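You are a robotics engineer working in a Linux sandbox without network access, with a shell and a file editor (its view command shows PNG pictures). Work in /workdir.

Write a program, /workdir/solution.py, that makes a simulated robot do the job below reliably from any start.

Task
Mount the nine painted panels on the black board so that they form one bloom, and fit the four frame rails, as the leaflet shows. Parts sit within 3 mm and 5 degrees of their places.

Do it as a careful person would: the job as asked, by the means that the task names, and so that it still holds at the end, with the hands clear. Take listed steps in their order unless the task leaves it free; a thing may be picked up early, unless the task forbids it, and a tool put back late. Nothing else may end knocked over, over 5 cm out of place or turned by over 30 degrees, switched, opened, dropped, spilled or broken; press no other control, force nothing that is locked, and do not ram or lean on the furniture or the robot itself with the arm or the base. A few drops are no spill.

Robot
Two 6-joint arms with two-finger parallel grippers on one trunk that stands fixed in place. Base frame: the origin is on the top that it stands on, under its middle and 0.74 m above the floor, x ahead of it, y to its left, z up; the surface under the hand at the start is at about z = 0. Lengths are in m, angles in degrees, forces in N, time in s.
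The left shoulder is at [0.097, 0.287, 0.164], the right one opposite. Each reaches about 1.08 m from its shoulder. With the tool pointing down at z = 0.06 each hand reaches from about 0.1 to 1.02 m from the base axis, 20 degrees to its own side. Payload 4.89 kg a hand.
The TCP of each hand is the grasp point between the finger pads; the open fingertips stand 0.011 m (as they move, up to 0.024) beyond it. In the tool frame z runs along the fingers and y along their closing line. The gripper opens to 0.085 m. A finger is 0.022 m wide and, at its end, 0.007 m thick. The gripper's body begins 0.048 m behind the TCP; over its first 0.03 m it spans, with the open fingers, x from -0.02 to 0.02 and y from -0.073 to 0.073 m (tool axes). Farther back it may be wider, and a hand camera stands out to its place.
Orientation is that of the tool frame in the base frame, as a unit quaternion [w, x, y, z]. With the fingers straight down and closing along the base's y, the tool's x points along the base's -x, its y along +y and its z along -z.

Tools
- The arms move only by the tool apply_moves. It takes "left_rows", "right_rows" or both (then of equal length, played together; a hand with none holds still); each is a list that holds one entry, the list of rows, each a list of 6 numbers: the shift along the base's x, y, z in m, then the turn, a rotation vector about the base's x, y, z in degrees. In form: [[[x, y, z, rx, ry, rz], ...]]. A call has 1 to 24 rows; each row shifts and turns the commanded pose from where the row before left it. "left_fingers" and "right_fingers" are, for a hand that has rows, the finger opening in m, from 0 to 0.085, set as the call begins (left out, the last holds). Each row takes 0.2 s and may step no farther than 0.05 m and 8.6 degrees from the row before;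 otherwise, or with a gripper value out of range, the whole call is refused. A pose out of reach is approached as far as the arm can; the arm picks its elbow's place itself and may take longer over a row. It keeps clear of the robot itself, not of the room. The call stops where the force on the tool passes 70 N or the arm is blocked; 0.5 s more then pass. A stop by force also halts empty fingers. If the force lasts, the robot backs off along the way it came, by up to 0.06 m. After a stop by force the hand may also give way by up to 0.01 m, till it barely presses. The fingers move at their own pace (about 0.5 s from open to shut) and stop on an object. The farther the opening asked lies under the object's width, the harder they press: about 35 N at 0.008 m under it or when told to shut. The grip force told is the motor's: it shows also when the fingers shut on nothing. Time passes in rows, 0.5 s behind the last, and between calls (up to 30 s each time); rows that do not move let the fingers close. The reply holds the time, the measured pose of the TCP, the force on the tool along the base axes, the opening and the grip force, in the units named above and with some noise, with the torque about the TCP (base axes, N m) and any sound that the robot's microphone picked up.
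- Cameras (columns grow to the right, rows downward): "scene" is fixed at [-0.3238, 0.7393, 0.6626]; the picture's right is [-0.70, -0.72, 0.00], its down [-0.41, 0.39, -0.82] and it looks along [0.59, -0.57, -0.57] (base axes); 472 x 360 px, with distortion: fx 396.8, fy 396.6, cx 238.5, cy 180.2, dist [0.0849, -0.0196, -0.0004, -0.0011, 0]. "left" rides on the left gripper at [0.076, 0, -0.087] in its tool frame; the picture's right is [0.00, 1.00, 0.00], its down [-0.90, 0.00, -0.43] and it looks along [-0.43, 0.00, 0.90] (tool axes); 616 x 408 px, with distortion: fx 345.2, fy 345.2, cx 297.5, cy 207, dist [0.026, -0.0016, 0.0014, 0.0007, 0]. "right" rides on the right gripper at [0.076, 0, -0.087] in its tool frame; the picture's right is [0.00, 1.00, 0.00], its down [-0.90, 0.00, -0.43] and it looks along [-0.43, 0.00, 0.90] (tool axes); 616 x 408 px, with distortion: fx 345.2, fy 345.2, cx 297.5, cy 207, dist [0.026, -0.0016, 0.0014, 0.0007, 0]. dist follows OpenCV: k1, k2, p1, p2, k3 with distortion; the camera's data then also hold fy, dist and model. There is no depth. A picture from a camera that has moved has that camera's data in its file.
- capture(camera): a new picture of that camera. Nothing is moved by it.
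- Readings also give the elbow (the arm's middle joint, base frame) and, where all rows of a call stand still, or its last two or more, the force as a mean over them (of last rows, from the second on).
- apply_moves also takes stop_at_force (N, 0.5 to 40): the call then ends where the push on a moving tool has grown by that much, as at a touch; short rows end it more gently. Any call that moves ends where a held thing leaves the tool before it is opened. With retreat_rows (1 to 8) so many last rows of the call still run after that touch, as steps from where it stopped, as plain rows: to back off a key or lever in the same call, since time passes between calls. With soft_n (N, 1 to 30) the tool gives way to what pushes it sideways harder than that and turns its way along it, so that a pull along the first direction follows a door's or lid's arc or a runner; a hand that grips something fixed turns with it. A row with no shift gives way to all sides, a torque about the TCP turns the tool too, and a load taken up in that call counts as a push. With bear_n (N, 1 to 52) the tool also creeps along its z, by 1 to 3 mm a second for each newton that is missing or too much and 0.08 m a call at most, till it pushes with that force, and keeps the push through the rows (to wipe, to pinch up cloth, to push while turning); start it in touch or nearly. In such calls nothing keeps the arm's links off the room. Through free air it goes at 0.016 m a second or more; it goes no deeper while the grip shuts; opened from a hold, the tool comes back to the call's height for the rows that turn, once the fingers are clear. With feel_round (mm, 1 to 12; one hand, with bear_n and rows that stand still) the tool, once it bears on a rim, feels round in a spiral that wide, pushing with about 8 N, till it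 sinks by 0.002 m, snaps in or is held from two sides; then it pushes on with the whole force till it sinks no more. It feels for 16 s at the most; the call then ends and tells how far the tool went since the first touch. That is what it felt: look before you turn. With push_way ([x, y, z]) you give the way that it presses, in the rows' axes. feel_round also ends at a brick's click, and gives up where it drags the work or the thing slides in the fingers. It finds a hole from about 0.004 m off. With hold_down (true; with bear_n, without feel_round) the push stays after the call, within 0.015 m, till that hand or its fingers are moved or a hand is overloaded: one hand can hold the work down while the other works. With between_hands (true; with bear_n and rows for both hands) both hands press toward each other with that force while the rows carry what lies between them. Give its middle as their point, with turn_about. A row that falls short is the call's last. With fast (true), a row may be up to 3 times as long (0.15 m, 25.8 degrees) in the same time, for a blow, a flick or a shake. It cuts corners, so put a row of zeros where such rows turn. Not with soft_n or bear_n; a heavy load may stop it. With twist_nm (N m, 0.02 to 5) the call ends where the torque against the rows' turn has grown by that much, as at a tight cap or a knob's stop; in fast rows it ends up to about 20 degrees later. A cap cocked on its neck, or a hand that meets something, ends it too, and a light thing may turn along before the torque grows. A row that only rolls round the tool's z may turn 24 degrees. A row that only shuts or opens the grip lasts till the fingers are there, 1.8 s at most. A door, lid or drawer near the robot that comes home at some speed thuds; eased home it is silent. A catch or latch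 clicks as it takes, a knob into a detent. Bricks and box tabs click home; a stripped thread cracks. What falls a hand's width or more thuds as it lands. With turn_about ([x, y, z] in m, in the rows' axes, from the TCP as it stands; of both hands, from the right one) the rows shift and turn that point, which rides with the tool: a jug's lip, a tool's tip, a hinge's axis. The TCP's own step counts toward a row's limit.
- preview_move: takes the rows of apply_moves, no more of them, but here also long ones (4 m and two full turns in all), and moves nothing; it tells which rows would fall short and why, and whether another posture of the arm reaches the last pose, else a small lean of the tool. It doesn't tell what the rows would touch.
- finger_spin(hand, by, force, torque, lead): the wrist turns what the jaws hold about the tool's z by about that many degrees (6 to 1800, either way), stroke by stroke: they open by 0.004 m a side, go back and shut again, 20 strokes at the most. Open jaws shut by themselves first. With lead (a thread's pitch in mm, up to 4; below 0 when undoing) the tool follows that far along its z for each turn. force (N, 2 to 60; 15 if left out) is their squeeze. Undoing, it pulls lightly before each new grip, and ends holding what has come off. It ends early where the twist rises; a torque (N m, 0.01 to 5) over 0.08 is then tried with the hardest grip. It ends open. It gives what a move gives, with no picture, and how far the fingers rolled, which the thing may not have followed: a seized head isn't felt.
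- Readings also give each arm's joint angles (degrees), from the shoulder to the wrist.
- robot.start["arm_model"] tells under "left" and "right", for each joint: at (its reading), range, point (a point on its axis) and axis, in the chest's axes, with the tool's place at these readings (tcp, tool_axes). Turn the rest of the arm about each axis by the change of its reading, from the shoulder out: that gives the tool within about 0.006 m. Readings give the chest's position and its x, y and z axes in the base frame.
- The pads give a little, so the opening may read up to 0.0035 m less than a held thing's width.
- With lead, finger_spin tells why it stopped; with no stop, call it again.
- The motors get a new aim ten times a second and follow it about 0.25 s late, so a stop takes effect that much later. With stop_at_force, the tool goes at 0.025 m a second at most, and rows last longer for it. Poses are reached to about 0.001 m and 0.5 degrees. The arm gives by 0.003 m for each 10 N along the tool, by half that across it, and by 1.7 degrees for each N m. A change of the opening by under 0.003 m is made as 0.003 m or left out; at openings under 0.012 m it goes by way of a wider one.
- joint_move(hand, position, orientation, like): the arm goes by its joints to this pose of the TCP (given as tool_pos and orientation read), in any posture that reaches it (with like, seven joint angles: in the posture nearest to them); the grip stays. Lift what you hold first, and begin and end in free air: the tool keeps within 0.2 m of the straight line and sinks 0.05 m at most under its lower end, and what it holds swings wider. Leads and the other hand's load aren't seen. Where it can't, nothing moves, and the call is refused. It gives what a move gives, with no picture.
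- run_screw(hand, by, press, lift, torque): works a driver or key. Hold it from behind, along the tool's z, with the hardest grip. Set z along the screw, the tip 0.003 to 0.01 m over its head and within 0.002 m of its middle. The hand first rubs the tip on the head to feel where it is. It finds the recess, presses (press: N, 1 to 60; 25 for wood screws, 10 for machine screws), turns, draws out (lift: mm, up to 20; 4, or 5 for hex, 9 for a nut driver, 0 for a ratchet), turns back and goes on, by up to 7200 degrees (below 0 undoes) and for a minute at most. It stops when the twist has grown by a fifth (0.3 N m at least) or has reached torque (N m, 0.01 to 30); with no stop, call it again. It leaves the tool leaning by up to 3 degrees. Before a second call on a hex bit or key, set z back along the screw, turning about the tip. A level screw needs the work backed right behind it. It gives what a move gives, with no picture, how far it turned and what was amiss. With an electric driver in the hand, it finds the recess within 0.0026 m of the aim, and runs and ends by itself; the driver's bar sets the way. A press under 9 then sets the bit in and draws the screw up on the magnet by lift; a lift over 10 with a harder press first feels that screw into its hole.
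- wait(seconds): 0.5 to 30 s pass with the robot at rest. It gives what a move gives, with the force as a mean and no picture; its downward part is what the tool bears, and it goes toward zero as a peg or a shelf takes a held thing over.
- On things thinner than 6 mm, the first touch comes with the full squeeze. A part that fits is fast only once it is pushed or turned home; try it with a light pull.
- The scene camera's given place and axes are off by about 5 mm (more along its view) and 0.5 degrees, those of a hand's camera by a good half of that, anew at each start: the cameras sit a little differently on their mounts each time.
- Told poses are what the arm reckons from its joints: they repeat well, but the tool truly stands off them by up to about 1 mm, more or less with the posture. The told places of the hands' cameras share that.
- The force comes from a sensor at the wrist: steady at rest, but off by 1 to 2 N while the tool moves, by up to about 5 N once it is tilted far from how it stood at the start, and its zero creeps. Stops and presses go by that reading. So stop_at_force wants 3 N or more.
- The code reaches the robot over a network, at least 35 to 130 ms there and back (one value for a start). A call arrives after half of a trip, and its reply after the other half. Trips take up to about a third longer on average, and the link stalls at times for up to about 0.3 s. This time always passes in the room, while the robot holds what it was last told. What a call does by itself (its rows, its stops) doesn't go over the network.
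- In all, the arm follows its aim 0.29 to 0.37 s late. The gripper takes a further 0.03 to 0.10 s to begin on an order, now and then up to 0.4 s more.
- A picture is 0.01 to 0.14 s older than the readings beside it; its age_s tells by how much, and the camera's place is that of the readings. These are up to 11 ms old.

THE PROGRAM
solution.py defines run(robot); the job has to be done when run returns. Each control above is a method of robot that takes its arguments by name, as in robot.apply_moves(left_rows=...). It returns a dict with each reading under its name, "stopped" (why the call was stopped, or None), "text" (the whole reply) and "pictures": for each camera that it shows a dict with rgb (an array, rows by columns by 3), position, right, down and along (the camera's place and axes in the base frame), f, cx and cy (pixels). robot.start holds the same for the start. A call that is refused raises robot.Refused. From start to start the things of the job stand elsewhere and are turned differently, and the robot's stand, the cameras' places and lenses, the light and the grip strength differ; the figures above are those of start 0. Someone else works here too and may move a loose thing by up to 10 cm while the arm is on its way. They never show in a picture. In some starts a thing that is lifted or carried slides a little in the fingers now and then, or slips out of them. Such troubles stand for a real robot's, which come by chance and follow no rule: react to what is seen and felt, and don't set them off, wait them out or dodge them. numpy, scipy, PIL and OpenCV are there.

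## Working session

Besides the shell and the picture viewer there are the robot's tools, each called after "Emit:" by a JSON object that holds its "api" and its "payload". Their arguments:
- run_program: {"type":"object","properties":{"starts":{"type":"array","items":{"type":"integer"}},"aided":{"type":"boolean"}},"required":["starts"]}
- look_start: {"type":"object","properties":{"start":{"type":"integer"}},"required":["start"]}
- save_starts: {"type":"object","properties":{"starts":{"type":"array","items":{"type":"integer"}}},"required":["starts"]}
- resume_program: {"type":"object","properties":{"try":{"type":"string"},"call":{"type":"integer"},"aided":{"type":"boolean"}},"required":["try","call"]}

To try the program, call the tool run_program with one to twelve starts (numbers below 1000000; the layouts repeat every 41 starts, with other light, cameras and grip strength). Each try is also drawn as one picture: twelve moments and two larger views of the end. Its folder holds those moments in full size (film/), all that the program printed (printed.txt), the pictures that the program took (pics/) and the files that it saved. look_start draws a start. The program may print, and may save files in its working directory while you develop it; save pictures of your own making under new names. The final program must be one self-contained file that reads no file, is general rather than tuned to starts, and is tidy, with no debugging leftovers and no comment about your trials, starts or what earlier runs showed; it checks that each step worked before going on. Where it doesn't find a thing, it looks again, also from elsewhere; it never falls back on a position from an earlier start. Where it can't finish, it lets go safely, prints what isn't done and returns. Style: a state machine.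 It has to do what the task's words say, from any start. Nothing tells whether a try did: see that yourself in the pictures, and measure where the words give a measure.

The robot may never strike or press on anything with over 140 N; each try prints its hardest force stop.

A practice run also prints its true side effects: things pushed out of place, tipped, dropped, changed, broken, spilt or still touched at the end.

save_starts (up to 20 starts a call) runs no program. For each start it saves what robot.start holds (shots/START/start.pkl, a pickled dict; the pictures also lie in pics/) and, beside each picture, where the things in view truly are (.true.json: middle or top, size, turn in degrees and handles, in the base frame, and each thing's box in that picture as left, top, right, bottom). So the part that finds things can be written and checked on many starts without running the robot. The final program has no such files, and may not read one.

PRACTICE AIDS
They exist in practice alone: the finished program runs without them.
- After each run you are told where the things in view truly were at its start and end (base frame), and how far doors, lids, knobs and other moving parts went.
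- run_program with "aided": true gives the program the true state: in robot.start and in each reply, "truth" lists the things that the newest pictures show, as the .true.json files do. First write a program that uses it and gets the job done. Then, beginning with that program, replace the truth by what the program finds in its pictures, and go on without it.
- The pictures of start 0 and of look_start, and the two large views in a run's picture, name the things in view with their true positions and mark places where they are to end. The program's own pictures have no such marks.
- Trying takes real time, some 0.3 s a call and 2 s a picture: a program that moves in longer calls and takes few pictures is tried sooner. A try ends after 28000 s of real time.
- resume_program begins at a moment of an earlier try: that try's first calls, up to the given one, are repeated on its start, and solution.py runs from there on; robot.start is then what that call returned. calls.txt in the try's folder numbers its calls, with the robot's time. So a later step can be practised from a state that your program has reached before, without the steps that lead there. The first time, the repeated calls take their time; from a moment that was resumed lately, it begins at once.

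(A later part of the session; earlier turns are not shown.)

```bash
cd /workdir; grep -n -v "choose>\|grasp>" runs/011_start5/printed.txt | sed -n 1,75p | cut -c1-190; grep -n "SEAT\|RELAY" runs/011_start15/printed.txt | head -3; head -5 runs/011_start15/printed.txt | cut -c1-200
```

```text
1:   2    14s cpu 7.7 find_board>calibrate missing clock face,panel 2,panel 3,panel 6,panel 7,panel 8,long rail
2:   6    85s cpu24.7 calibrate>survey missing clock face,panel 2,panel 3,panel 6,panel 7,panel 8,long rail
3:      left [-1.981  3.218  0.93 ] [-0.064 -0.022 -0.141] [333.099  31.547  -0.   ] [0.    0.    0.072]
4:      right [ 0.312 -0.742 -1.391] [-0.446  0.207  0.087] [332.91   31.287  -0.   ] [0.    0.    0.037]
5:  33   119s cpu 7.5 survey>choose missing clock face,panel 1,panel 8
7:  43   123s cpu 0.7 seek>plan missing clock face,panel 8
8:  45   123s cpu 0.1 plan>approach left panel 1 at [0.296 0.251 0.009] w 0.038 tilt 0 cost 0.0 open 0.060 out 0.000 rel 0.0 SEAT
9:  45   129s cpu 0.8 approach>grasp err [ 0.7  1.5 -0.5] 0.4 tilt 0.0/0 
11:  54   142s cpu 0.2 align>insert slid [-0.036  0.143  1.803] [ 0.3 -1.1  0. ] rel 0.0 F [0.3 0.3 0.2] 
12:  56   144s cpu 0.2 insert>release slid [-0.051  0.102 -0.116] [ 0.1 -0.5 -0.1] rel 0.0 F [ 1.2 -0.5  0.6] | off [ 0.417 -0.092 -1.098] [-0.  -0.3 -0.1] max 0.5 -1.0
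13:  61   149s cpu 0.6 verify>choose err [ 1.5  0.6 -0. ] 0.1 tilt 0.0/0 | off [-0.794  1.327 -0.328] [-0.5 -0.4 -0.2] max 1.8 -0.0
15:  62   149s cpu 0.1 plan>approach left panel 9 at [0.52  0.236 0.009] w 0.048 tilt 0 cost 0.0 open 0.070 out 0.000 rel 0.0 SEAT
16:  62   152s cpu 0.7 approach>grasp err [ 0.7  1.7 -0.6] -0.6 tilt 0.0/0 
18:  71   166s cpu 0.3 align>insert slid [-1.51   1.843  1.165] [  0.4 -15.7  -0.2] rel 0.0 F [0.8 0.8 0.5] 
19:  73   168s cpu 0.3 insert>release slid [-0.876  0.055  0.533] [0.5 6.8 0. ] rel 0.0 F [1.6 3.1 8.6] | off [ 1.299 -0.534  1.136] [-0.4  6.8  0.1] max 2.6 3.3
20:  78   172s cpu 0.6 verify>choose err [ 1.7  1.5 -0. ] 0.1 tilt 0.0/0 | off [-0.616 -0.058 -1.008] [ 0.9 -2.2  0.2] max 1.1 0.0
22:  79   172s cpu 0.1 plan>approach left panel 7 at [0.093 0.194 0.009] w 0.033 tilt 10 cost 1.0 open 0.055 out 0.000 rel 0.0 SEAT
23:  79   179s cpu 0.6 approach>grasp err [ 1.4  1.9 -0.4] 0.6 tilt 0.0/0 
25:  89   198s cpu 0.3 align>insert slid [-2.875  2.371  0.878] [-0.3 -5.1  0.4] rel 0.0 F [0.4 0.2 0.3] 
26:  91   201s cpu 0.2 insert>align slid [ 0.04   0.048 -0.668] [ 0.1  4.1 -0.1] rel 0.0 F [ 0.3  0.8 -0.9] | off [2.543 0.649 9.52 ] [-4.  -0.1  0.1] max 2.9 10.9
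27:  94   203s cpu 0.2 align>insert slid [-0.107 -0.042  0.441] [-0.1  0.8  0.1] rel 0.0 F [0.1 0.2 0.7] 
28:  96   206s cpu 0.3 insert>align slid [ 0.836  0.187 -0.709] [-0.2 -7.8 -0.8] rel 0.0 F [ 0.4  0.2 -0.6] | off [ 1.168 -0.466  7.374] [7.6 0.6 0.8] max 2.3 10.1
29:  99   209s cpu 0.3 align>insert slid [-0.092 -0.185  0.309] [-0.5 -1.   0.1] rel 0.0 F [0.5 0.2 0.4] 
30: 101   212s cpu 0.2 insert>align slid [-0.739  0.155  0.22 ] [ 0.1  8.  -0.1] rel 0.0 F [ 0.7  0.6 -0.7] | off [1.402 2.394 8.388] [-8.   0.1 -0.1] max 4.1 11.2
31: 104   214s cpu 0.2 align>insert slid [ 0.484 -0.048 -1.072] [0.  0.4 0.2] rel 0.0 F [0.3 0.  0.1] 
32: 106   217s cpu 0.2 insert>align slid [-0.41   0.023  0.97 ] [-0.  -0.1  0.1] rel 0.0 F [ 0.5  0.4 -0.4] | off [ 1.892 -0.594  6.86 ] [0.1 0.3 0.1] max 2.1 7.0
33: 109   219s cpu 0.2 align>insert slid [-0.17  -0.032  0.403] [-0.   0.3  0.1] rel 0.0 F [0.6 0.4 0.6] 
34: 111   223s cpu 0.3 insert>align slid [ 0.505  0.048 -0.452] [-0.1 -4.7 -0.2] rel 0.0 F [ 0.5  0.5 -0.4] | off [3.771 0.968 8.81 ] [4.9 0.2 0.2] max 4.2 10.5
35: 114   224s cpu 0.2 align>insert slid [-0.662 -0.012  0.636] [0.  4.3 0.1] rel 0.0 F [0.6 0.6 0.1] 
36: 116   228s cpu 0.3 insert>align slid [ 2.142 -0.463 -2.086] [ -0.7 -10.2  -0.6] rel 0.0 F [ 0.7  0.1 -0.4] | off [ 1.471 -1.057  1.153] [10.2  0.8  0.5] max 3.4 4.9
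37: 119   230s cpu 0.3 align>insert slid [-0.715  0.178  1.023] [-0.5  0.7 -0.2] rel 0.0 F [0.3 0.3 0.5] 
38: 121   234s cpu 0.2 insert>align slid [ 0.029  0.083 -0.33 ] [-0.   1.7 -0.1] rel 0.0 F [ 0.8  0.1 -0.7] | off [1.077 0.862 8.39 ] [-1.6  0.3  0.5] max 1.8 9.0
39: 124   236s cpu 0.2 align>insert slid [ 0.054 -0.012 -0.058] [-0.1 -0.1 -0.1] rel 0.0 F [0.3 0.2 0. ] 
40: 126   239s cpu 0.2 insert>align slid [-0.732  0.217  0.674] [ 0.1  3.5 -0.1] rel 0.0 F [ 0.8  0.2 -0.5] | off [1.525 1.013 8.642] [-3.4  0.2 -0.4] max 2.3 9.9
41: 129   241s cpu 0.2 align>insert slid [-0.381  0.019  0.096] [0.2 4.5 0.1] rel 0.0 F [0.3 0.3 0.5] 
42: 131   244s cpu 0.3 insert>align slid [ 1.759 -0.504 -1.444] [ -0.6 -10.4  -0.2] rel 0.0 F [ 0.3  0.5 -0.8] | off [ 1.216 -0.874  0.907] [10.4  0.6  0.4] max 3.2 4.7
43: 134   247s cpu 0.3 align>insert slid [-0.738  0.214  1.219] [-0.5  0.5  0.1] rel 0.0 F [0.7 0.3 0.1] 
44: 136   250s cpu 0.2 insert>align slid [ 0.13   0.028 -0.584] [ 0.1  1.7 -0.1] rel 0.0 F [ 0.3  0.3 -0.4] | off [1.317 1.006 9.926] [-1.4  0.1  0.2] max 1.9 10.4
45: 139   252s cpu 0.2 align>insert slid [ 0.004  0.013 -0.017] [ 0.1  0.1 -0.1] rel 0.0 F [0.1 0.3 0.2] 
46: 141   255s cpu 0.2 insert>align slid [-0.541  0.169  0.485] [0.2 2.9 0. ] rel 0.0 F [0.4 0.3 0. ] | off [0.749 2.482 7.566] [-2.9  0.1 -0.3] max 3.1 8.6
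47: 144   257s cpu 0.2 align>insert slid [ 0.32   0.095 -1.584] [-0.1  4.  -0.3] rel 0.0 F [ 0.4  0.9 -0.1] 
48: 146   260s cpu 0.2 insert>align slid [-0.888  0.084  1.876] [0.1 1.  0.1] rel 0.0 F [ 0.5  0.1 -0.4] | off [ 2.902 -0.09   9.495] [-0.7 -0.3  0.1] max 3.0 9.8
49: 149   262s cpu 0.2 align>insert slid [-0.331 -0.008  0.721] [0.2 0.5 0.2] rel 0.0 F [0.3 0.5 0.6] 
50: 151   265s cpu 0.2 insert>align slid [ 0.313 -0.024 -0.685] [ 0.1 -0.6  0.1] rel 0.0 F [ 0.7  0.3 -0.5] | off [3.308 1.082 9.164] [ 0.4 -0.2 -0.2] max 3.6 9.4
51: 154   267s cpu 0.2 align>insert slid [-0.293  0.028  0.692] [0.1 0.6 0. ] rel 0.0 F [0.5 0.2 0.1] 
52: 156   269s cpu 0.3 insert>release slid [ 2.018 -0.579 -2.112] [ -0.4 -10.7  -0.1] rel 0.0 F [-2.5  0.4  1.2] | off [ 1.048 -0.045  1.105] [10.7  0.4  0.3] max 2.4 4.9
53: 161   273s cpu 0.5 verify>choose err [ 0.5  0.5 -0. ] 1.1 tilt 0.0/0 | off [ 1.     1.067 -0.597] [ 0.8 -0.6 -1.1] max 2.1 -0.2
55: 162   273s cpu 0.1 plan>approach left panel 3 at [0.405 0.325 0.009] w 0.048 tilt 0 cost 0.0 open 0.070 out 0.000 rel 0.0 SEAT
56: 162   279s cpu 0.8 approach>grasp err [ 1.   2.1 -0.7] 0.3 tilt 0.0/0 
58: 171   292s cpu 0.2 align>insert slid [-1.334  2.138  0.423] [ 0.4  0.5 -0. ] rel 0.0 F [0.5 0.1 0.2] 
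59: 173   294s cpu 0.2 insert>release slid [0.007 0.063 0.136] [ 0.2 -1.7 -0. ] rel 0.0 F [0.6 0.8 1.6] | off [ 0.568 -0.068 -1.621] [ 0.1 -1.6  0.1] max 0.9 -1.0
60: 178   298s cpu 0.5 verify>choose err [ 1.7  1.6 -0. ] 0.1 tilt 0.0/0 | off [-0.546 -0.03  -0.178] [ 0.2  0.  -0.3] max 0.7 -0.1
62: 179   298s cpu 0.1 plan>approach left panel 4 at [0.257 0.353 0.009] w 0.054 tilt 10 cost 1.6 open 0.076 out 0.000 rel 0.0055 SEAT
63: 179   303s cpu 0.8 approach>grasp err [ 0.3  1.5 -0.6] 0.3 tilt 0.0/0 
65: 188   317s cpu 0.2 align>insert slid [-0.657  1.51   0.294] [ 0.1 -0.1  0.1] rel 0.0055 F [0.5 0.6 0.3] 
66: 190   320s cpu 0.2 insert>align slid [ 0.06   0.062 -0.13 ] [ 0.  -0.2  0. ] rel 0.0055 F [0.8 0.6 0.1] | off [-0.774  1.996  7.315] [-0.2  0.1 -0.3] max 2.3 7.4
67: 193   322s cpu 0.2 align>insert slid [-0.009  0.023  0.067] [0.  0.3 0. ] rel 0.0055 F [0.7 0.2 0.3] 
68: 195   324s cpu 0.2 insert>release slid [-0.022 -0.027 -0.033] [ 0.  -0.4  0. ] rel 0.0055 F [1.4 0.5 3.8] | off [-0.272  1.459  6.377] [-0.4 -0.3 -0.3] max 1.7 6.6
69: 200   328s cpu 0.5 verify>choose err [ 0.   1.5 -0. ] 0.1 tilt 0.0/0 | off [ 0.698  0.492 -0.484] [-1.1  0.1 -0.3] max 1.2 -0.1
71: 201   328s cpu 0.1 plan>approach left panel 6 at [0.389 0.413 0.009] w 0.048 tilt 0 cost 0.0 open 0.070 out 0.000 rel 0.0 SEAT
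72: 201   336s cpu 0.7 approach>grasp err [ 0.9  2.1 -0.6] -0.3 tilt 0.0/0 
74: 211   350s cpu 0.2 align>insert slid [1.252 1.677 0.474] [0.1 1.1 0.3] rel 0.0 F [1.1 0.3 0.1] 
75: 213   352s cpu 0.2 insert>release slid [-0.106 -0.026  0.41 ] [ 0.1 -1.8 -0.1] rel 0.0 F [ 0.8  0.6 -0.3] | off [ 0.262 -0.251  5.93 ] [ 0.1 -1.3 -0.2] max 0.6 6.6
76: 218   356s cpu 0.3 verify>choose err [ 2.2  1.5 -0. ] 0.1 tilt 0.0/0 | off [-0.734 -0.365 -0.554] [-0.8 -0.7 -0.6] max 1.2 0.1
78: 219   356s cpu 0.1 plan>approach left panel 2 at [0.215 0.453 0.009] w 0.043 tilt 40 cost 4.0 open 0.065 out 0.000 rel 0.0 SEAT
79: 219   361s cpu 0.3 approach>grasp err [ 0.4  1.5 -0.2] 0.1 tilt 0.0/0 
81: 228   374s cpu 0.2 align>insert slid [0.247 2.038 1.22 ] [-0.   0.4  0.1] rel 0.0 F [0.7 0.4 0.3] 
82: 230   377s cpu 0.2 insert>align slid [ 0.196  0.138 -0.23 ] [ 0.2 -0.7 -0.2] rel 0.0 F [ 1.1  0.9 -0.5] | off [1.45  0.374 7.816] [0.3 0.2 0.1] max 1.6 8.0
83: 233   379s cpu 0.2 align>insert slid [-0.015  0.006 -0.058] [ 0.  -0.4 -0. ] rel 0.0 F [0.8 0.3 1.1] 
84: 235   383s cpu 0.2 insert>align slid [ 0.041 -0.004 -0.011] [ 0.  0. -0.] rel 0.0 F [1.  0.4 0.4] | off [0.93  0.237 6.651] [-0.5  0.6 -0. ] max 1.1 7.2
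85: 238   384s cpu 0.2 align>insert slid [-0.044 -0.004 -0.041] [ 0.  -0.4  0. ] rel 0.0 F [1.2 0.3 0.7] 
86: 240   388s cpu 0.2 insert>align slid [ 0.118  0.024 -0.117] [ 0.  -0.2 -0.1] rel 0.0 F [ 0.8  0.5 -0.4] | off [2.335 1.957 9.066] [-0.2  0.4 -0. ] max 3.1 9.3
87: 243   390s cpu 0.2 align>insert slid [ 0.029  0.022 -0.135] [ 0.  -0.6 -0. ] rel 0.0 F [0.6 0.3 0.5] 
88: 245   393s cpu 0.2 insert>align slid [ 0.097 -0.001 -0.109] [ 0.  -0.3 -0. ] rel 0.0 F [ 1.2  0.3 -0.4] | off [0.982 0.399 7.48 ] [0.1 0.2 0.2] max 1.2 7.6
89: 248   395s cpu 0.2 align>insert slid [-0.19  -0.04   0.233] [-0.1  0.5  0.1] rel 0.0 F [1.2 0.6 0.8] 
7:  44   120s cpu 0.1 plan>approach left panel 1 at [0.458 0.286 0.009] w 0.043 tilt 0 cost 0.0 open 0.065 out 0.000 rel 0.0 SEAT
18:  72   159s cpu 2.7 plan>approach left panel 3 at [0.17  0.392 0.009] w 0.043 tilt 50 cost 6.0 open 0.065 out 0.000 rel 0.003 SEAT
25:  90   194s cpu 0.1 plan>approach left panel 3 at [0.389 0.02  0.019] w 0.048 tilt 0 cost 0.0 open 0.070 out 0.000 rel 0.0 SEAT
   2    14s cpu 7.5 find_board>calibrate missing clock face,panel 3,panel 4,panel 6,panel 9,long rail
   6    88s cpu24.0 calibrate>survey missing clock face,panel 3,panel 4,panel 6,panel 9,long rail
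      left [-2.884 -0.201  2.611] [ 0.148 -0.112 -0.318] [332.882  80.019   0.   ] [ 0.    -0.    -0.013]
      right [-3.101  1.73  -0.405] [-0.193  0.11  -0.088] [333.085  80.027   0.   ] [ 0.    -0.    -0.026]
  34   120s cpu 5.9 survey>choose missing clock face,panel 9
```

View /workdir/runs/011_start5/film.png

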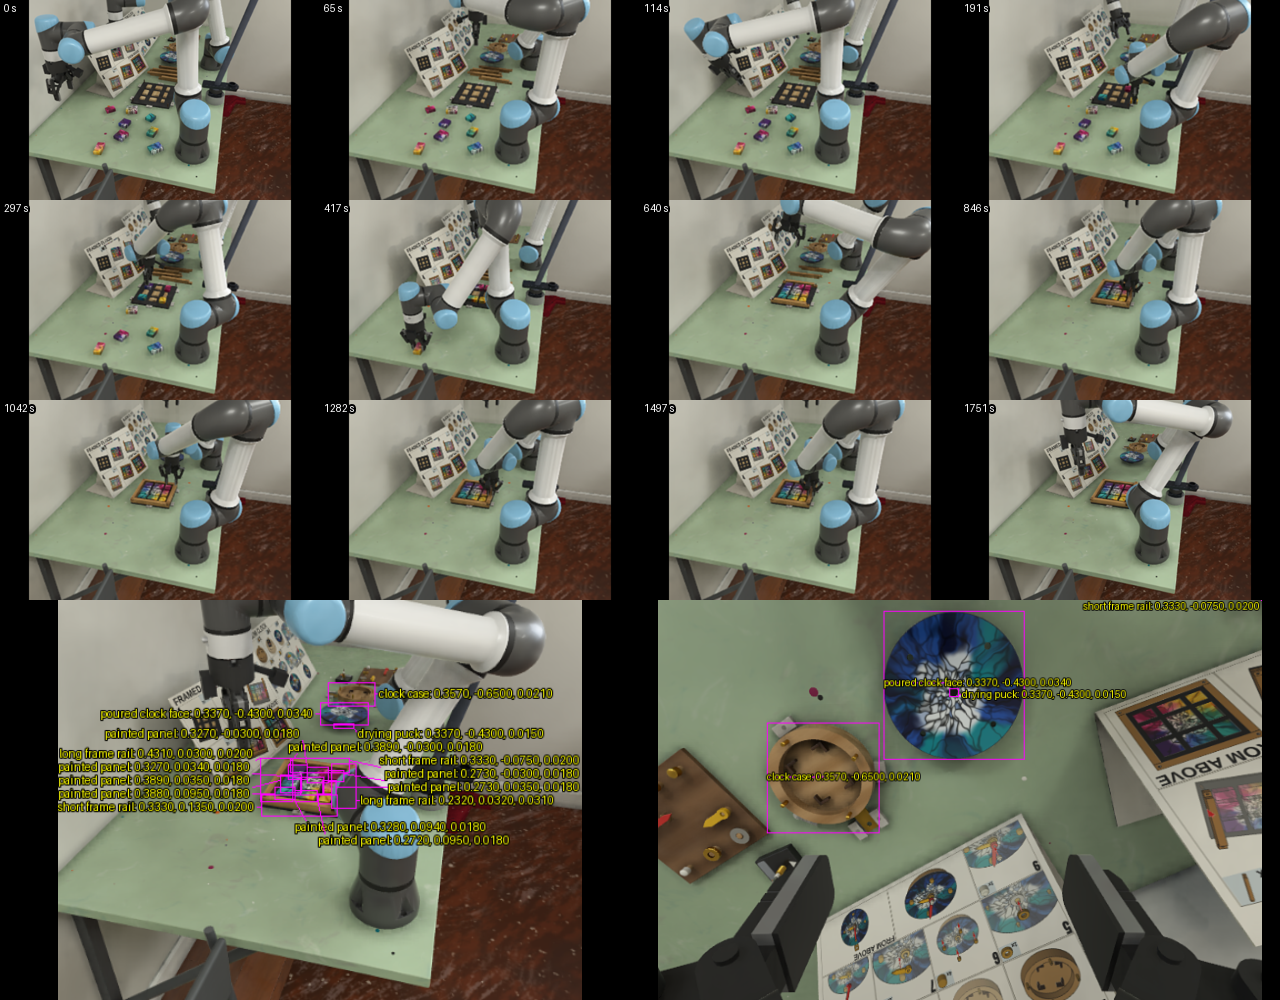

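```bash
cd /workdir && wc -l src/*.py tools/*.py; cat src/a_geometry.py src/b_models.py | cut -c1-200
```

```text
   149 src/a_geometry.py
   157 src/b_models.py
   294 src/c_vision.py
   181 src/d_arm.py
   174 src/e_scene.py
   221 src/f_motion.py
   254 src/g_grasps.py
   301 src/h_job.py
    31 tools/atlas.py
    62 tools/ba1.py
    38 tools/base.py
     9 tools/build.py
    23 tools/cal1.py
    16 tools/cal2.py
    60 tools/dev.py
    12 tools/ed.py
    71 tools/fake.py
    44 tools/fitcap.py
    22 tools/geo.py
    17 tools/kin.py
     7 tools/lg.py
    16 tools/mont.py
    31 tools/probe.py
    30 tools/score1.py
  1767 tools/sol.py
    75 tools/t.py
     4 tools/x.py
  4066 total
"""Mounts nine painted panels and four frame rails on the black board of the "Framed Bloom" kit.

The hand cameras find the parts by fitting models of them, and are calibrated on the board.
A state machine then takes the parts in the leaflet's order and checks each step.
Lengths are in metres, angles in degrees, and poses are 4 x 4 matrices in the base frame.
"""
import base64
import itertools
import re
from dataclasses import dataclass, field

import cv2
import numpy as np
from scipy.optimize import least_squares
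from scipy.spatial import ConvexHull
from scipy.spatial.transform import Rotation

# ---------------------------------------------------------------- geometry

UP = np.array([0.0, 0.0, 1.0])


def pose(shift=(0, 0, 0), turn=(0, 0, 0)):
    """Pose, or stack of poses, from a shift and a rotation vector."""
    shift, turn = np.broadcast_arrays(np.asarray(shift, float), np.asarray(turn, float))
    result = np.tile(np.eye(4), shift.shape[:-1] + (1, 1))
    result[..., :3, :3] = Rotation.from_rotvec(np.radians(turn)).as_matrix()
    result[..., :3, 3] = shift
    return result


def flat_pose(x, y, z, yaw):
    x, y, z, yaw = np.broadcast_arrays(x, y, z, yaw)
    return pose(np.stack([x, y, z], -1), yaw[..., None] * UP)


def shifted(frame, shift):
    result = frame.copy()
    result[..., :3, 3] += shift
    return result


def inverse(frame):
    return np.linalg.inv(frame)


def rotate(frame, vectors):
    return vectors @ np.swapaxes(frame[..., :3, :3], -1, -2)


def apply(frame, points):
    return rotate(frame, points) + frame[..., None, :3, 3]


def turn_between(start, end):
    """Rotation vector, about the base axes, that turns one pose into another."""
    return Rotation.from_matrix(rotate(start, end[..., :3, :3])).as_rotvec(degrees=True)


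def gap_between(start, end):
    return norm(end[..., :3, 3] - start[..., :3, 3]), norm(turn_between(start, end))


def yaw_of(frame):
    return np.degrees(np.arctan2(frame[1, 0], frame[0, 0]))


def tilt_of(frame):
    return np.degrees(np.arccos(np.clip(frame[2, 2], -1, 1)))


def norm(vectors):
    return np.linalg.norm(vectors, axis=-1)


def unit(vectors):
    return vectors / np.maximum(norm(vectors), 1e-12)[..., None]


def dot(a, b):
    return (a * b).sum(-1)


def grid(*axes):
    return np.stack(np.meshgrid(*axes, indexing="ij"), -1).reshape(-1, len(axes)).astype(float)


def spread(low, high, step):
    """Middles of equal cells, about one step wide, between two bounds."""
    count = max(1, round((high - low) / step))
    return low + (np.arange(count) + 0.5) * (high - low) / count


def circle(radius, z, count):
    angle = np.arange(count) * 2 * np.pi / count
    return np.c_[radius * np.cos(angle), radius * np.sin(angle), np.full(count, z)]


def segment_distances(first, second):
    """Distances between all segments (..., n, 2, 3) and all segments (..., m, 2, 3)."""
    u = (first[..., 1, :] - first[..., 0, :])[..., :, None, :]
    v = (second[..., 1, :] - second[..., 0, :])[..., None, :, :]
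    w = first[..., :, None, 0, :] - second[..., None, :, 0, :]
    uu, vv, uv, uw, vw = dot(u, u) + 1e-12, dot(v, v) + 1e-12, dot(u, v), dot(u, w), dot(v, w)
    s = np.clip((uv * vw - uw * vv) / (uu * vv - uv * uv + 1e-14), 0, 1)
    t = np.clip((uv * s + vw) / vv, 0, 1)
    s = np.clip((uv * t - uw) / uu, 0, 1)
    return norm(w + s[..., None] * u - t[..., None] * v)


@dataclass
class Solid:
    """Convex body: its corners, and its faces as outward normals with offsets."""
    corners: np.ndarray
    normals: np.ndarray
    offsets: np.ndarray

    @staticmethod
    def around(points):
        points = np.asarray(points, float)
        planes = ConvexHull(points).equations
        planes = planes[np.unique(planes.round(5) + 0.0, axis=0, return_index=True)[1]]
        return Solid(points, planes[:, :3], planes[:, 3])

    @staticmethod
    def box(xs, ys, zs):
        return Solid.around(grid(xs, ys, zs))

    def at(self, frame):
        normals = rotate(frame, self.normals)
        return Solid(apply(frame, self.corners), normals, self.offsets - normals @ frame[:3, 3])

    def distance(self, points):
        """Signed distance; beside edges and corners it errs on the near side."""
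        return (points @ self.normals.T + self.offsets).max(-1)

    def hides(self, points, eye, margin=-0.0002):
        """Which points have this body, grown by the margin, between them and the eye."""
        outside = points @ self.normals.T + self.offsets - margin
        rate = (eye - points) @ self.normals.T
        crossing = -outside / np.where(np.abs(rate) < 1e-12, 1e-12, rate)
        enter = np.where(rate <= -1e-12, crossing, 0).max(-1)
        leave = np.where(rate > -1e-12, crossing, 1).min(-1)
        return np.maximum(enter, 0) < np.minimum(leave, 1)

    def edges(self):
        on_face = np.abs(self.corners @ self.normals.T + self.offsets) < 1e-6
        pairs = itertools.combinations(range(len(self.corners)), 2)
        return [self.corners[[a, b]] for a, b in pairs if (on_face[a] & on_face[b]).sum() >= 2]


# ---------------------------------------------------------------- models of the things

# Board frame: x runs from the near row to the far row of the leaflet's top view, y to its left.
BOARD_HALF = np.array([0.107, 0.114])
BOARD_TOP, BLOCK_TOP, PIN_TOP = 0.009, 0.019, 0.031
PINS = BOARD_HALF - 0.009
ROWS = ((0.0555, 0.043), (-0.005, 0.054), (-0.0605, 0.033))         # middle, depth
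COLUMNS = ((0.065, 0.038), (0.005, 0.058), (-0.06, 0.048))          # middle, width
PANEL_GAP, PANEL_HEIGHT, PANEL_WALL = 0.012, 0.018, 0.0075
RAIL_WIDTH, RAIL_HEIGHT, RAIL_LAP, HOLE_RADIUS = 0.018, 0.022, 0.0185, 0.0035
CLOCK_RADIUS, CLOCK_HEIGHTS = 0.085, (0.03, 0.038)
LEAFLET_HALF, LEAFLET_HEIGHT, LEAFLET_RIDGE = np.array([0.0965, 0.21]), 0.265, 0.0885

TABLE_RGB = np.array([140.0, 160.0, 128.0])
BOARD_RGB, BLOCK_RGB, RAIL_RGB = (50, 48, 48), (188, 158, 108), (160, 116, 66)
PAPER_RGB, CLOCK_RGB = (178, 176, 168), (36, 66, 106)
PAINT_BLURS = np.array([0.0007, 0.0012, 0.0019, 0.003])

# The bloom as the leaflet shows it from above, without the gaps: a WebP picture, one pixel a millimetre.
BLOOM = """
@BLOOM@
"""


@dataclass(eq=False)
class Model:
    """What a thing looks like: solids, points on its edges, and coloured points on its faces."""
    name: str
    solids: list
    edge_points: np.ndarray
    edge_ways: np.ndarray
    edge_normals: np.ndarray            # the two faces that meet at each edge point
    skin_points: np.ndarray
    skin_normals: np.ndarray
    skin_colours: np.ndarray            # one set for each of PAINT_BLURS
    half: np.ndarray
    crease_weight: float = 0.6          # of edges between two faces in view, against outline edges
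    patterned: bool = False
    turn_range: float = 360.0
    turn_step: float = 12.0


def edge_samples(solid, step, wanted=lambda middle: True, shortest=0.008):
    """Rows of point, direction and the two face normals, along the edges of a solid."""
    rows = []
    for start, end in solid.edges():
        length = norm(end - start)
        on_edge = np.abs(solid.normals @ (start + end) / 2 + solid.offsets) < 1e-6
        if length >= shortest:
            points = start + spread(0.001, length - 0.001, step)[:, None] * unit(end - start)
            rows += [[point, unit(end - start), *solid.normals[on_edge][:2]] for point in points if wanted(point)]
    return rows


def ring_samples(middle, radius, count):
    return [[middle + point, unit(np.cross(UP, point)), UP, -UP] for point in circle(radius, 0, count)]


def build_model(name, solids, edges, patches, half, **traits):
    """Patches are (points, normal, colour); the colour is one for all, or one for each blur and point."""
    edges = np.array(edges)
    normals = np.vstack([np.broadcast_to(normal, points.shape) for points, normal, _ in patches])
    colours = np.concatenate([np.broadcast_to(colour, (len(PAINT_BLURS),) + points.shape)
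                              for points, _, colour in patches], 1)
    return Model(name, solids, edges[:, 0], edges[:, 1], edges[:, 2:], np.vstack([patch[0] for patch in patches]),
                 normals, colour_features(colours), np.array(half), **traits)


def panel_model(bloom, row, column):
    depth, width = ROWS[row][1], COLUMNS[column][1]
    top, left = (round(1000 * sum(size for _, size in cells)) for cells in (ROWS[:row], COLUMNS[:column]))
    paint = bloom[top:top + round(1000 * depth), left:left + round(1000 * width)]
    half = np.array([depth, width, PANEL_HEIGHT]) / 2
    box = Solid.box(*np.c_[-half, half])
    points = grid(*(spread(-h + 0.002, h - 0.002, 0.003) for h in half[:2]), (half[2],))
    pixels = (1000 * (half[:2] - points[:, :2]) - 0.5)[:, ::-1]
    colours = [sample(cv2.GaussianBlur(paint, (0, 0), 1000 * blur), pixels) for blur in PAINT_BLURS]
    return build_model(f"panel {3 * row + column + 1}", [box], edge_samples(box, 0.004), [(points, UP, colours)],
                       half, patterned=True)


def rail_model(name, length, tabs_up):
    """A bar with half-lapped ends; its tabs lie at the top or at the bottom."""
    half = np.array([length, RAIL_WIDTH, RAIL_HEIGHT]) / 2
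    shoulder, sides = half[0] - RAIL_LAP, (-half[1], half[1])
    tab_top = half[2] if tabs_up else 0.0
    body = Solid.box((-shoulder, shoulder), sides, (-half[2], half[2]))
    tabs = Solid.box((-half[0], half[0]), sides, (tab_top - half[2], tab_top))
    edges = edge_samples(body, 0.006, lambda p: abs(p[0]) < shoulder - 1e-4)
    edges += edge_samples(body, 0.002, lambda p: abs(p[0]) > shoulder - 1e-4 and (p[2] > 0) != tabs_up)
    edges += edge_samples(tabs, 0.002, lambda p: abs(p[0]) > shoulder)
    for end in (-1, 1):
        edges += ring_samples(np.array([end * (half[0] - 0.009), 0, tab_top]), HOLE_RADIUS, 14)
    patches = [(grid(spread(-shoulder, shoulder, 0.008), (-0.005, 0, 0.005), (half[2],)), UP, RAIL_RGB),
               (grid(np.outer((-1, 1), half[0] - np.array([0.003, 0.014])).ravel(), (-0.006, 0.006), (tab_top,)),
                UP, RAIL_RGB)]
    return build_model(name, [body, tabs], edges, patches, half, turn_range=180.0, turn_step=3.0)


def board_model():
    slab = Solid.box(*np.c_[-BOARD_HALF, BOARD_HALF], (0, BOARD_TOP))
    blocks = []
    for (x, depth), (y, width) in itertools.product(ROWS, COLUMNS):
        half = np.array([depth, width]) / 2 - PANEL_WALL
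        levels = ((half, BOARD_TOP), (half, BLOCK_TOP - 0.0035), (half - 0.0025, BLOCK_TOP))
        blocks.append(Solid.around(np.vstack([grid(*np.c_[-h, h], (z,)) for h, z in levels]) + [x, y, 0]))
    pins = [Solid.around(np.vstack([circle(0.003, z, 8) for z in (BOARD_TOP, PIN_TOP)]) + [x, y, 0])
            for x, y in grid(*np.c_[-PINS, PINS])]
    cleats = [Solid.box((s * 0.1075, s * 0.1235), (y - 0.015, y + 0.015), (0, 0.007))
              for s in (-1, 1) for y in (-0.0685, 0.0685)]
    cleats += [Solid.box((-0.015, 0.015), (s * 0.1145, s * 0.1305), (0, 0.007)) for s in (-1, 1)]
    edges = edge_samples(slab, 0.008, shortest=0.1) + sum((edge_samples(block, 0.005) for block in blocks), [])
    points = grid(*(spread(-h, h, 0.012) for h in BOARD_HALF), (BLOCK_TOP - 0.0005,))
    to_block = np.min([block.distance(points) for block in blocks], 0)
    patches = [(points[to_block < 0] + 0.0005 * UP, UP, BLOCK_RGB),
               (points[to_block > 0.008] * [1, 1, 0] + BOARD_TOP * UP, UP, BOARD_RGB)]
    return build_model("board", [slab] + blocks + pins + cleats, edges, patches, np.r_[BOARD_HALF, BOARD_TOP],
                       crease_weight=0.0, patterned=True, turn_step=5.0)


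def clock_model():
    """The raised clock face of the neighbouring kit, which may overhang a rail."""
    low, high = CLOCK_HEIGHTS
    disc = Solid.around(np.vstack([circle(CLOCK_RADIUS + 0.001, z, 24) for z in (low, high)]))
    puck = Solid.around(np.vstack([circle(0.042, z, 12) for z in (0, low)]))
    patches = [(np.vstack([circle(0.078, high, 24), circle(0.064, high, 24)]), UP, CLOCK_RGB),
               (circle(0.015, high, 8), UP, (130, 135, 138))]
    return build_model("clock face", [disc, puck], ring_samples(high * UP, CLOCK_RADIUS, 60), patches,
                       (CLOCK_RADIUS, CLOCK_RADIUS, high), turn_range=1.0)


def leaflet_model():
    """A card that leans back from its front edge, which lies towards -x."""
    depth, width = LEAFLET_HALF
    tent = Solid.around(np.vstack([grid((-depth, depth), (-width, width), (0,)),
                                   grid((LEAFLET_RIDGE, depth), (-width, width), (LEAFLET_HEIGHT,))]))
    slope = unit(np.array([LEAFLET_RIDGE + depth, 0, LEAFLET_HEIGHT]))
    facing = np.cross(slope, [0, 1, 0])
    on_face = lambda ups, ys: np.array([[-depth, y, 0] + up * slope for up, y in grid(ups, ys)])
    along, ups = spread(-width, width, 0.015), spread(0, 0.12, 0.015)
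    edges = [[point, (0, 1, 0), facing, -UP] for point in on_face((0,), along)]
    edges += [[point, slope, facing, -facing] for point in on_face(ups, (-width, width))]
    patches = [(on_face((0.008,), along), facing, PAPER_RGB),
               (on_face(ups, (-width + 0.007, width - 0.007)), facing, PAPER_RGB),
               (grid((-depth - 0.012,), along, (0,)), UP, TABLE_RGB),
               (grid((-depth - 0.005, -depth + 0.01), (-width - 0.015, width + 0.015), (0,)), UP, TABLE_RGB)]
    return build_model("leaflet", [tent], edges, patches, (depth, width, LEAFLET_HEIGHT), turn_step=3.0)


def kit_models():
    """The nine panels by row and column, and the two kinds of rail."""
    picture = cv2.imdecode(np.frombuffer(base64.b64decode(BLOOM), np.uint8), cv2.IMREAD_COLOR)
    bloom = picture[..., ::-1].astype(np.float32)
    panels = {cell: panel_model(bloom, *cell) for cell in itertools.product(range(3), repeat=2)}
    return panels, rail_model("short rail", 2 * BOARD_HALF[0], False), rail_model("long rail", 2 * BOARD_HALF[1], True)
```

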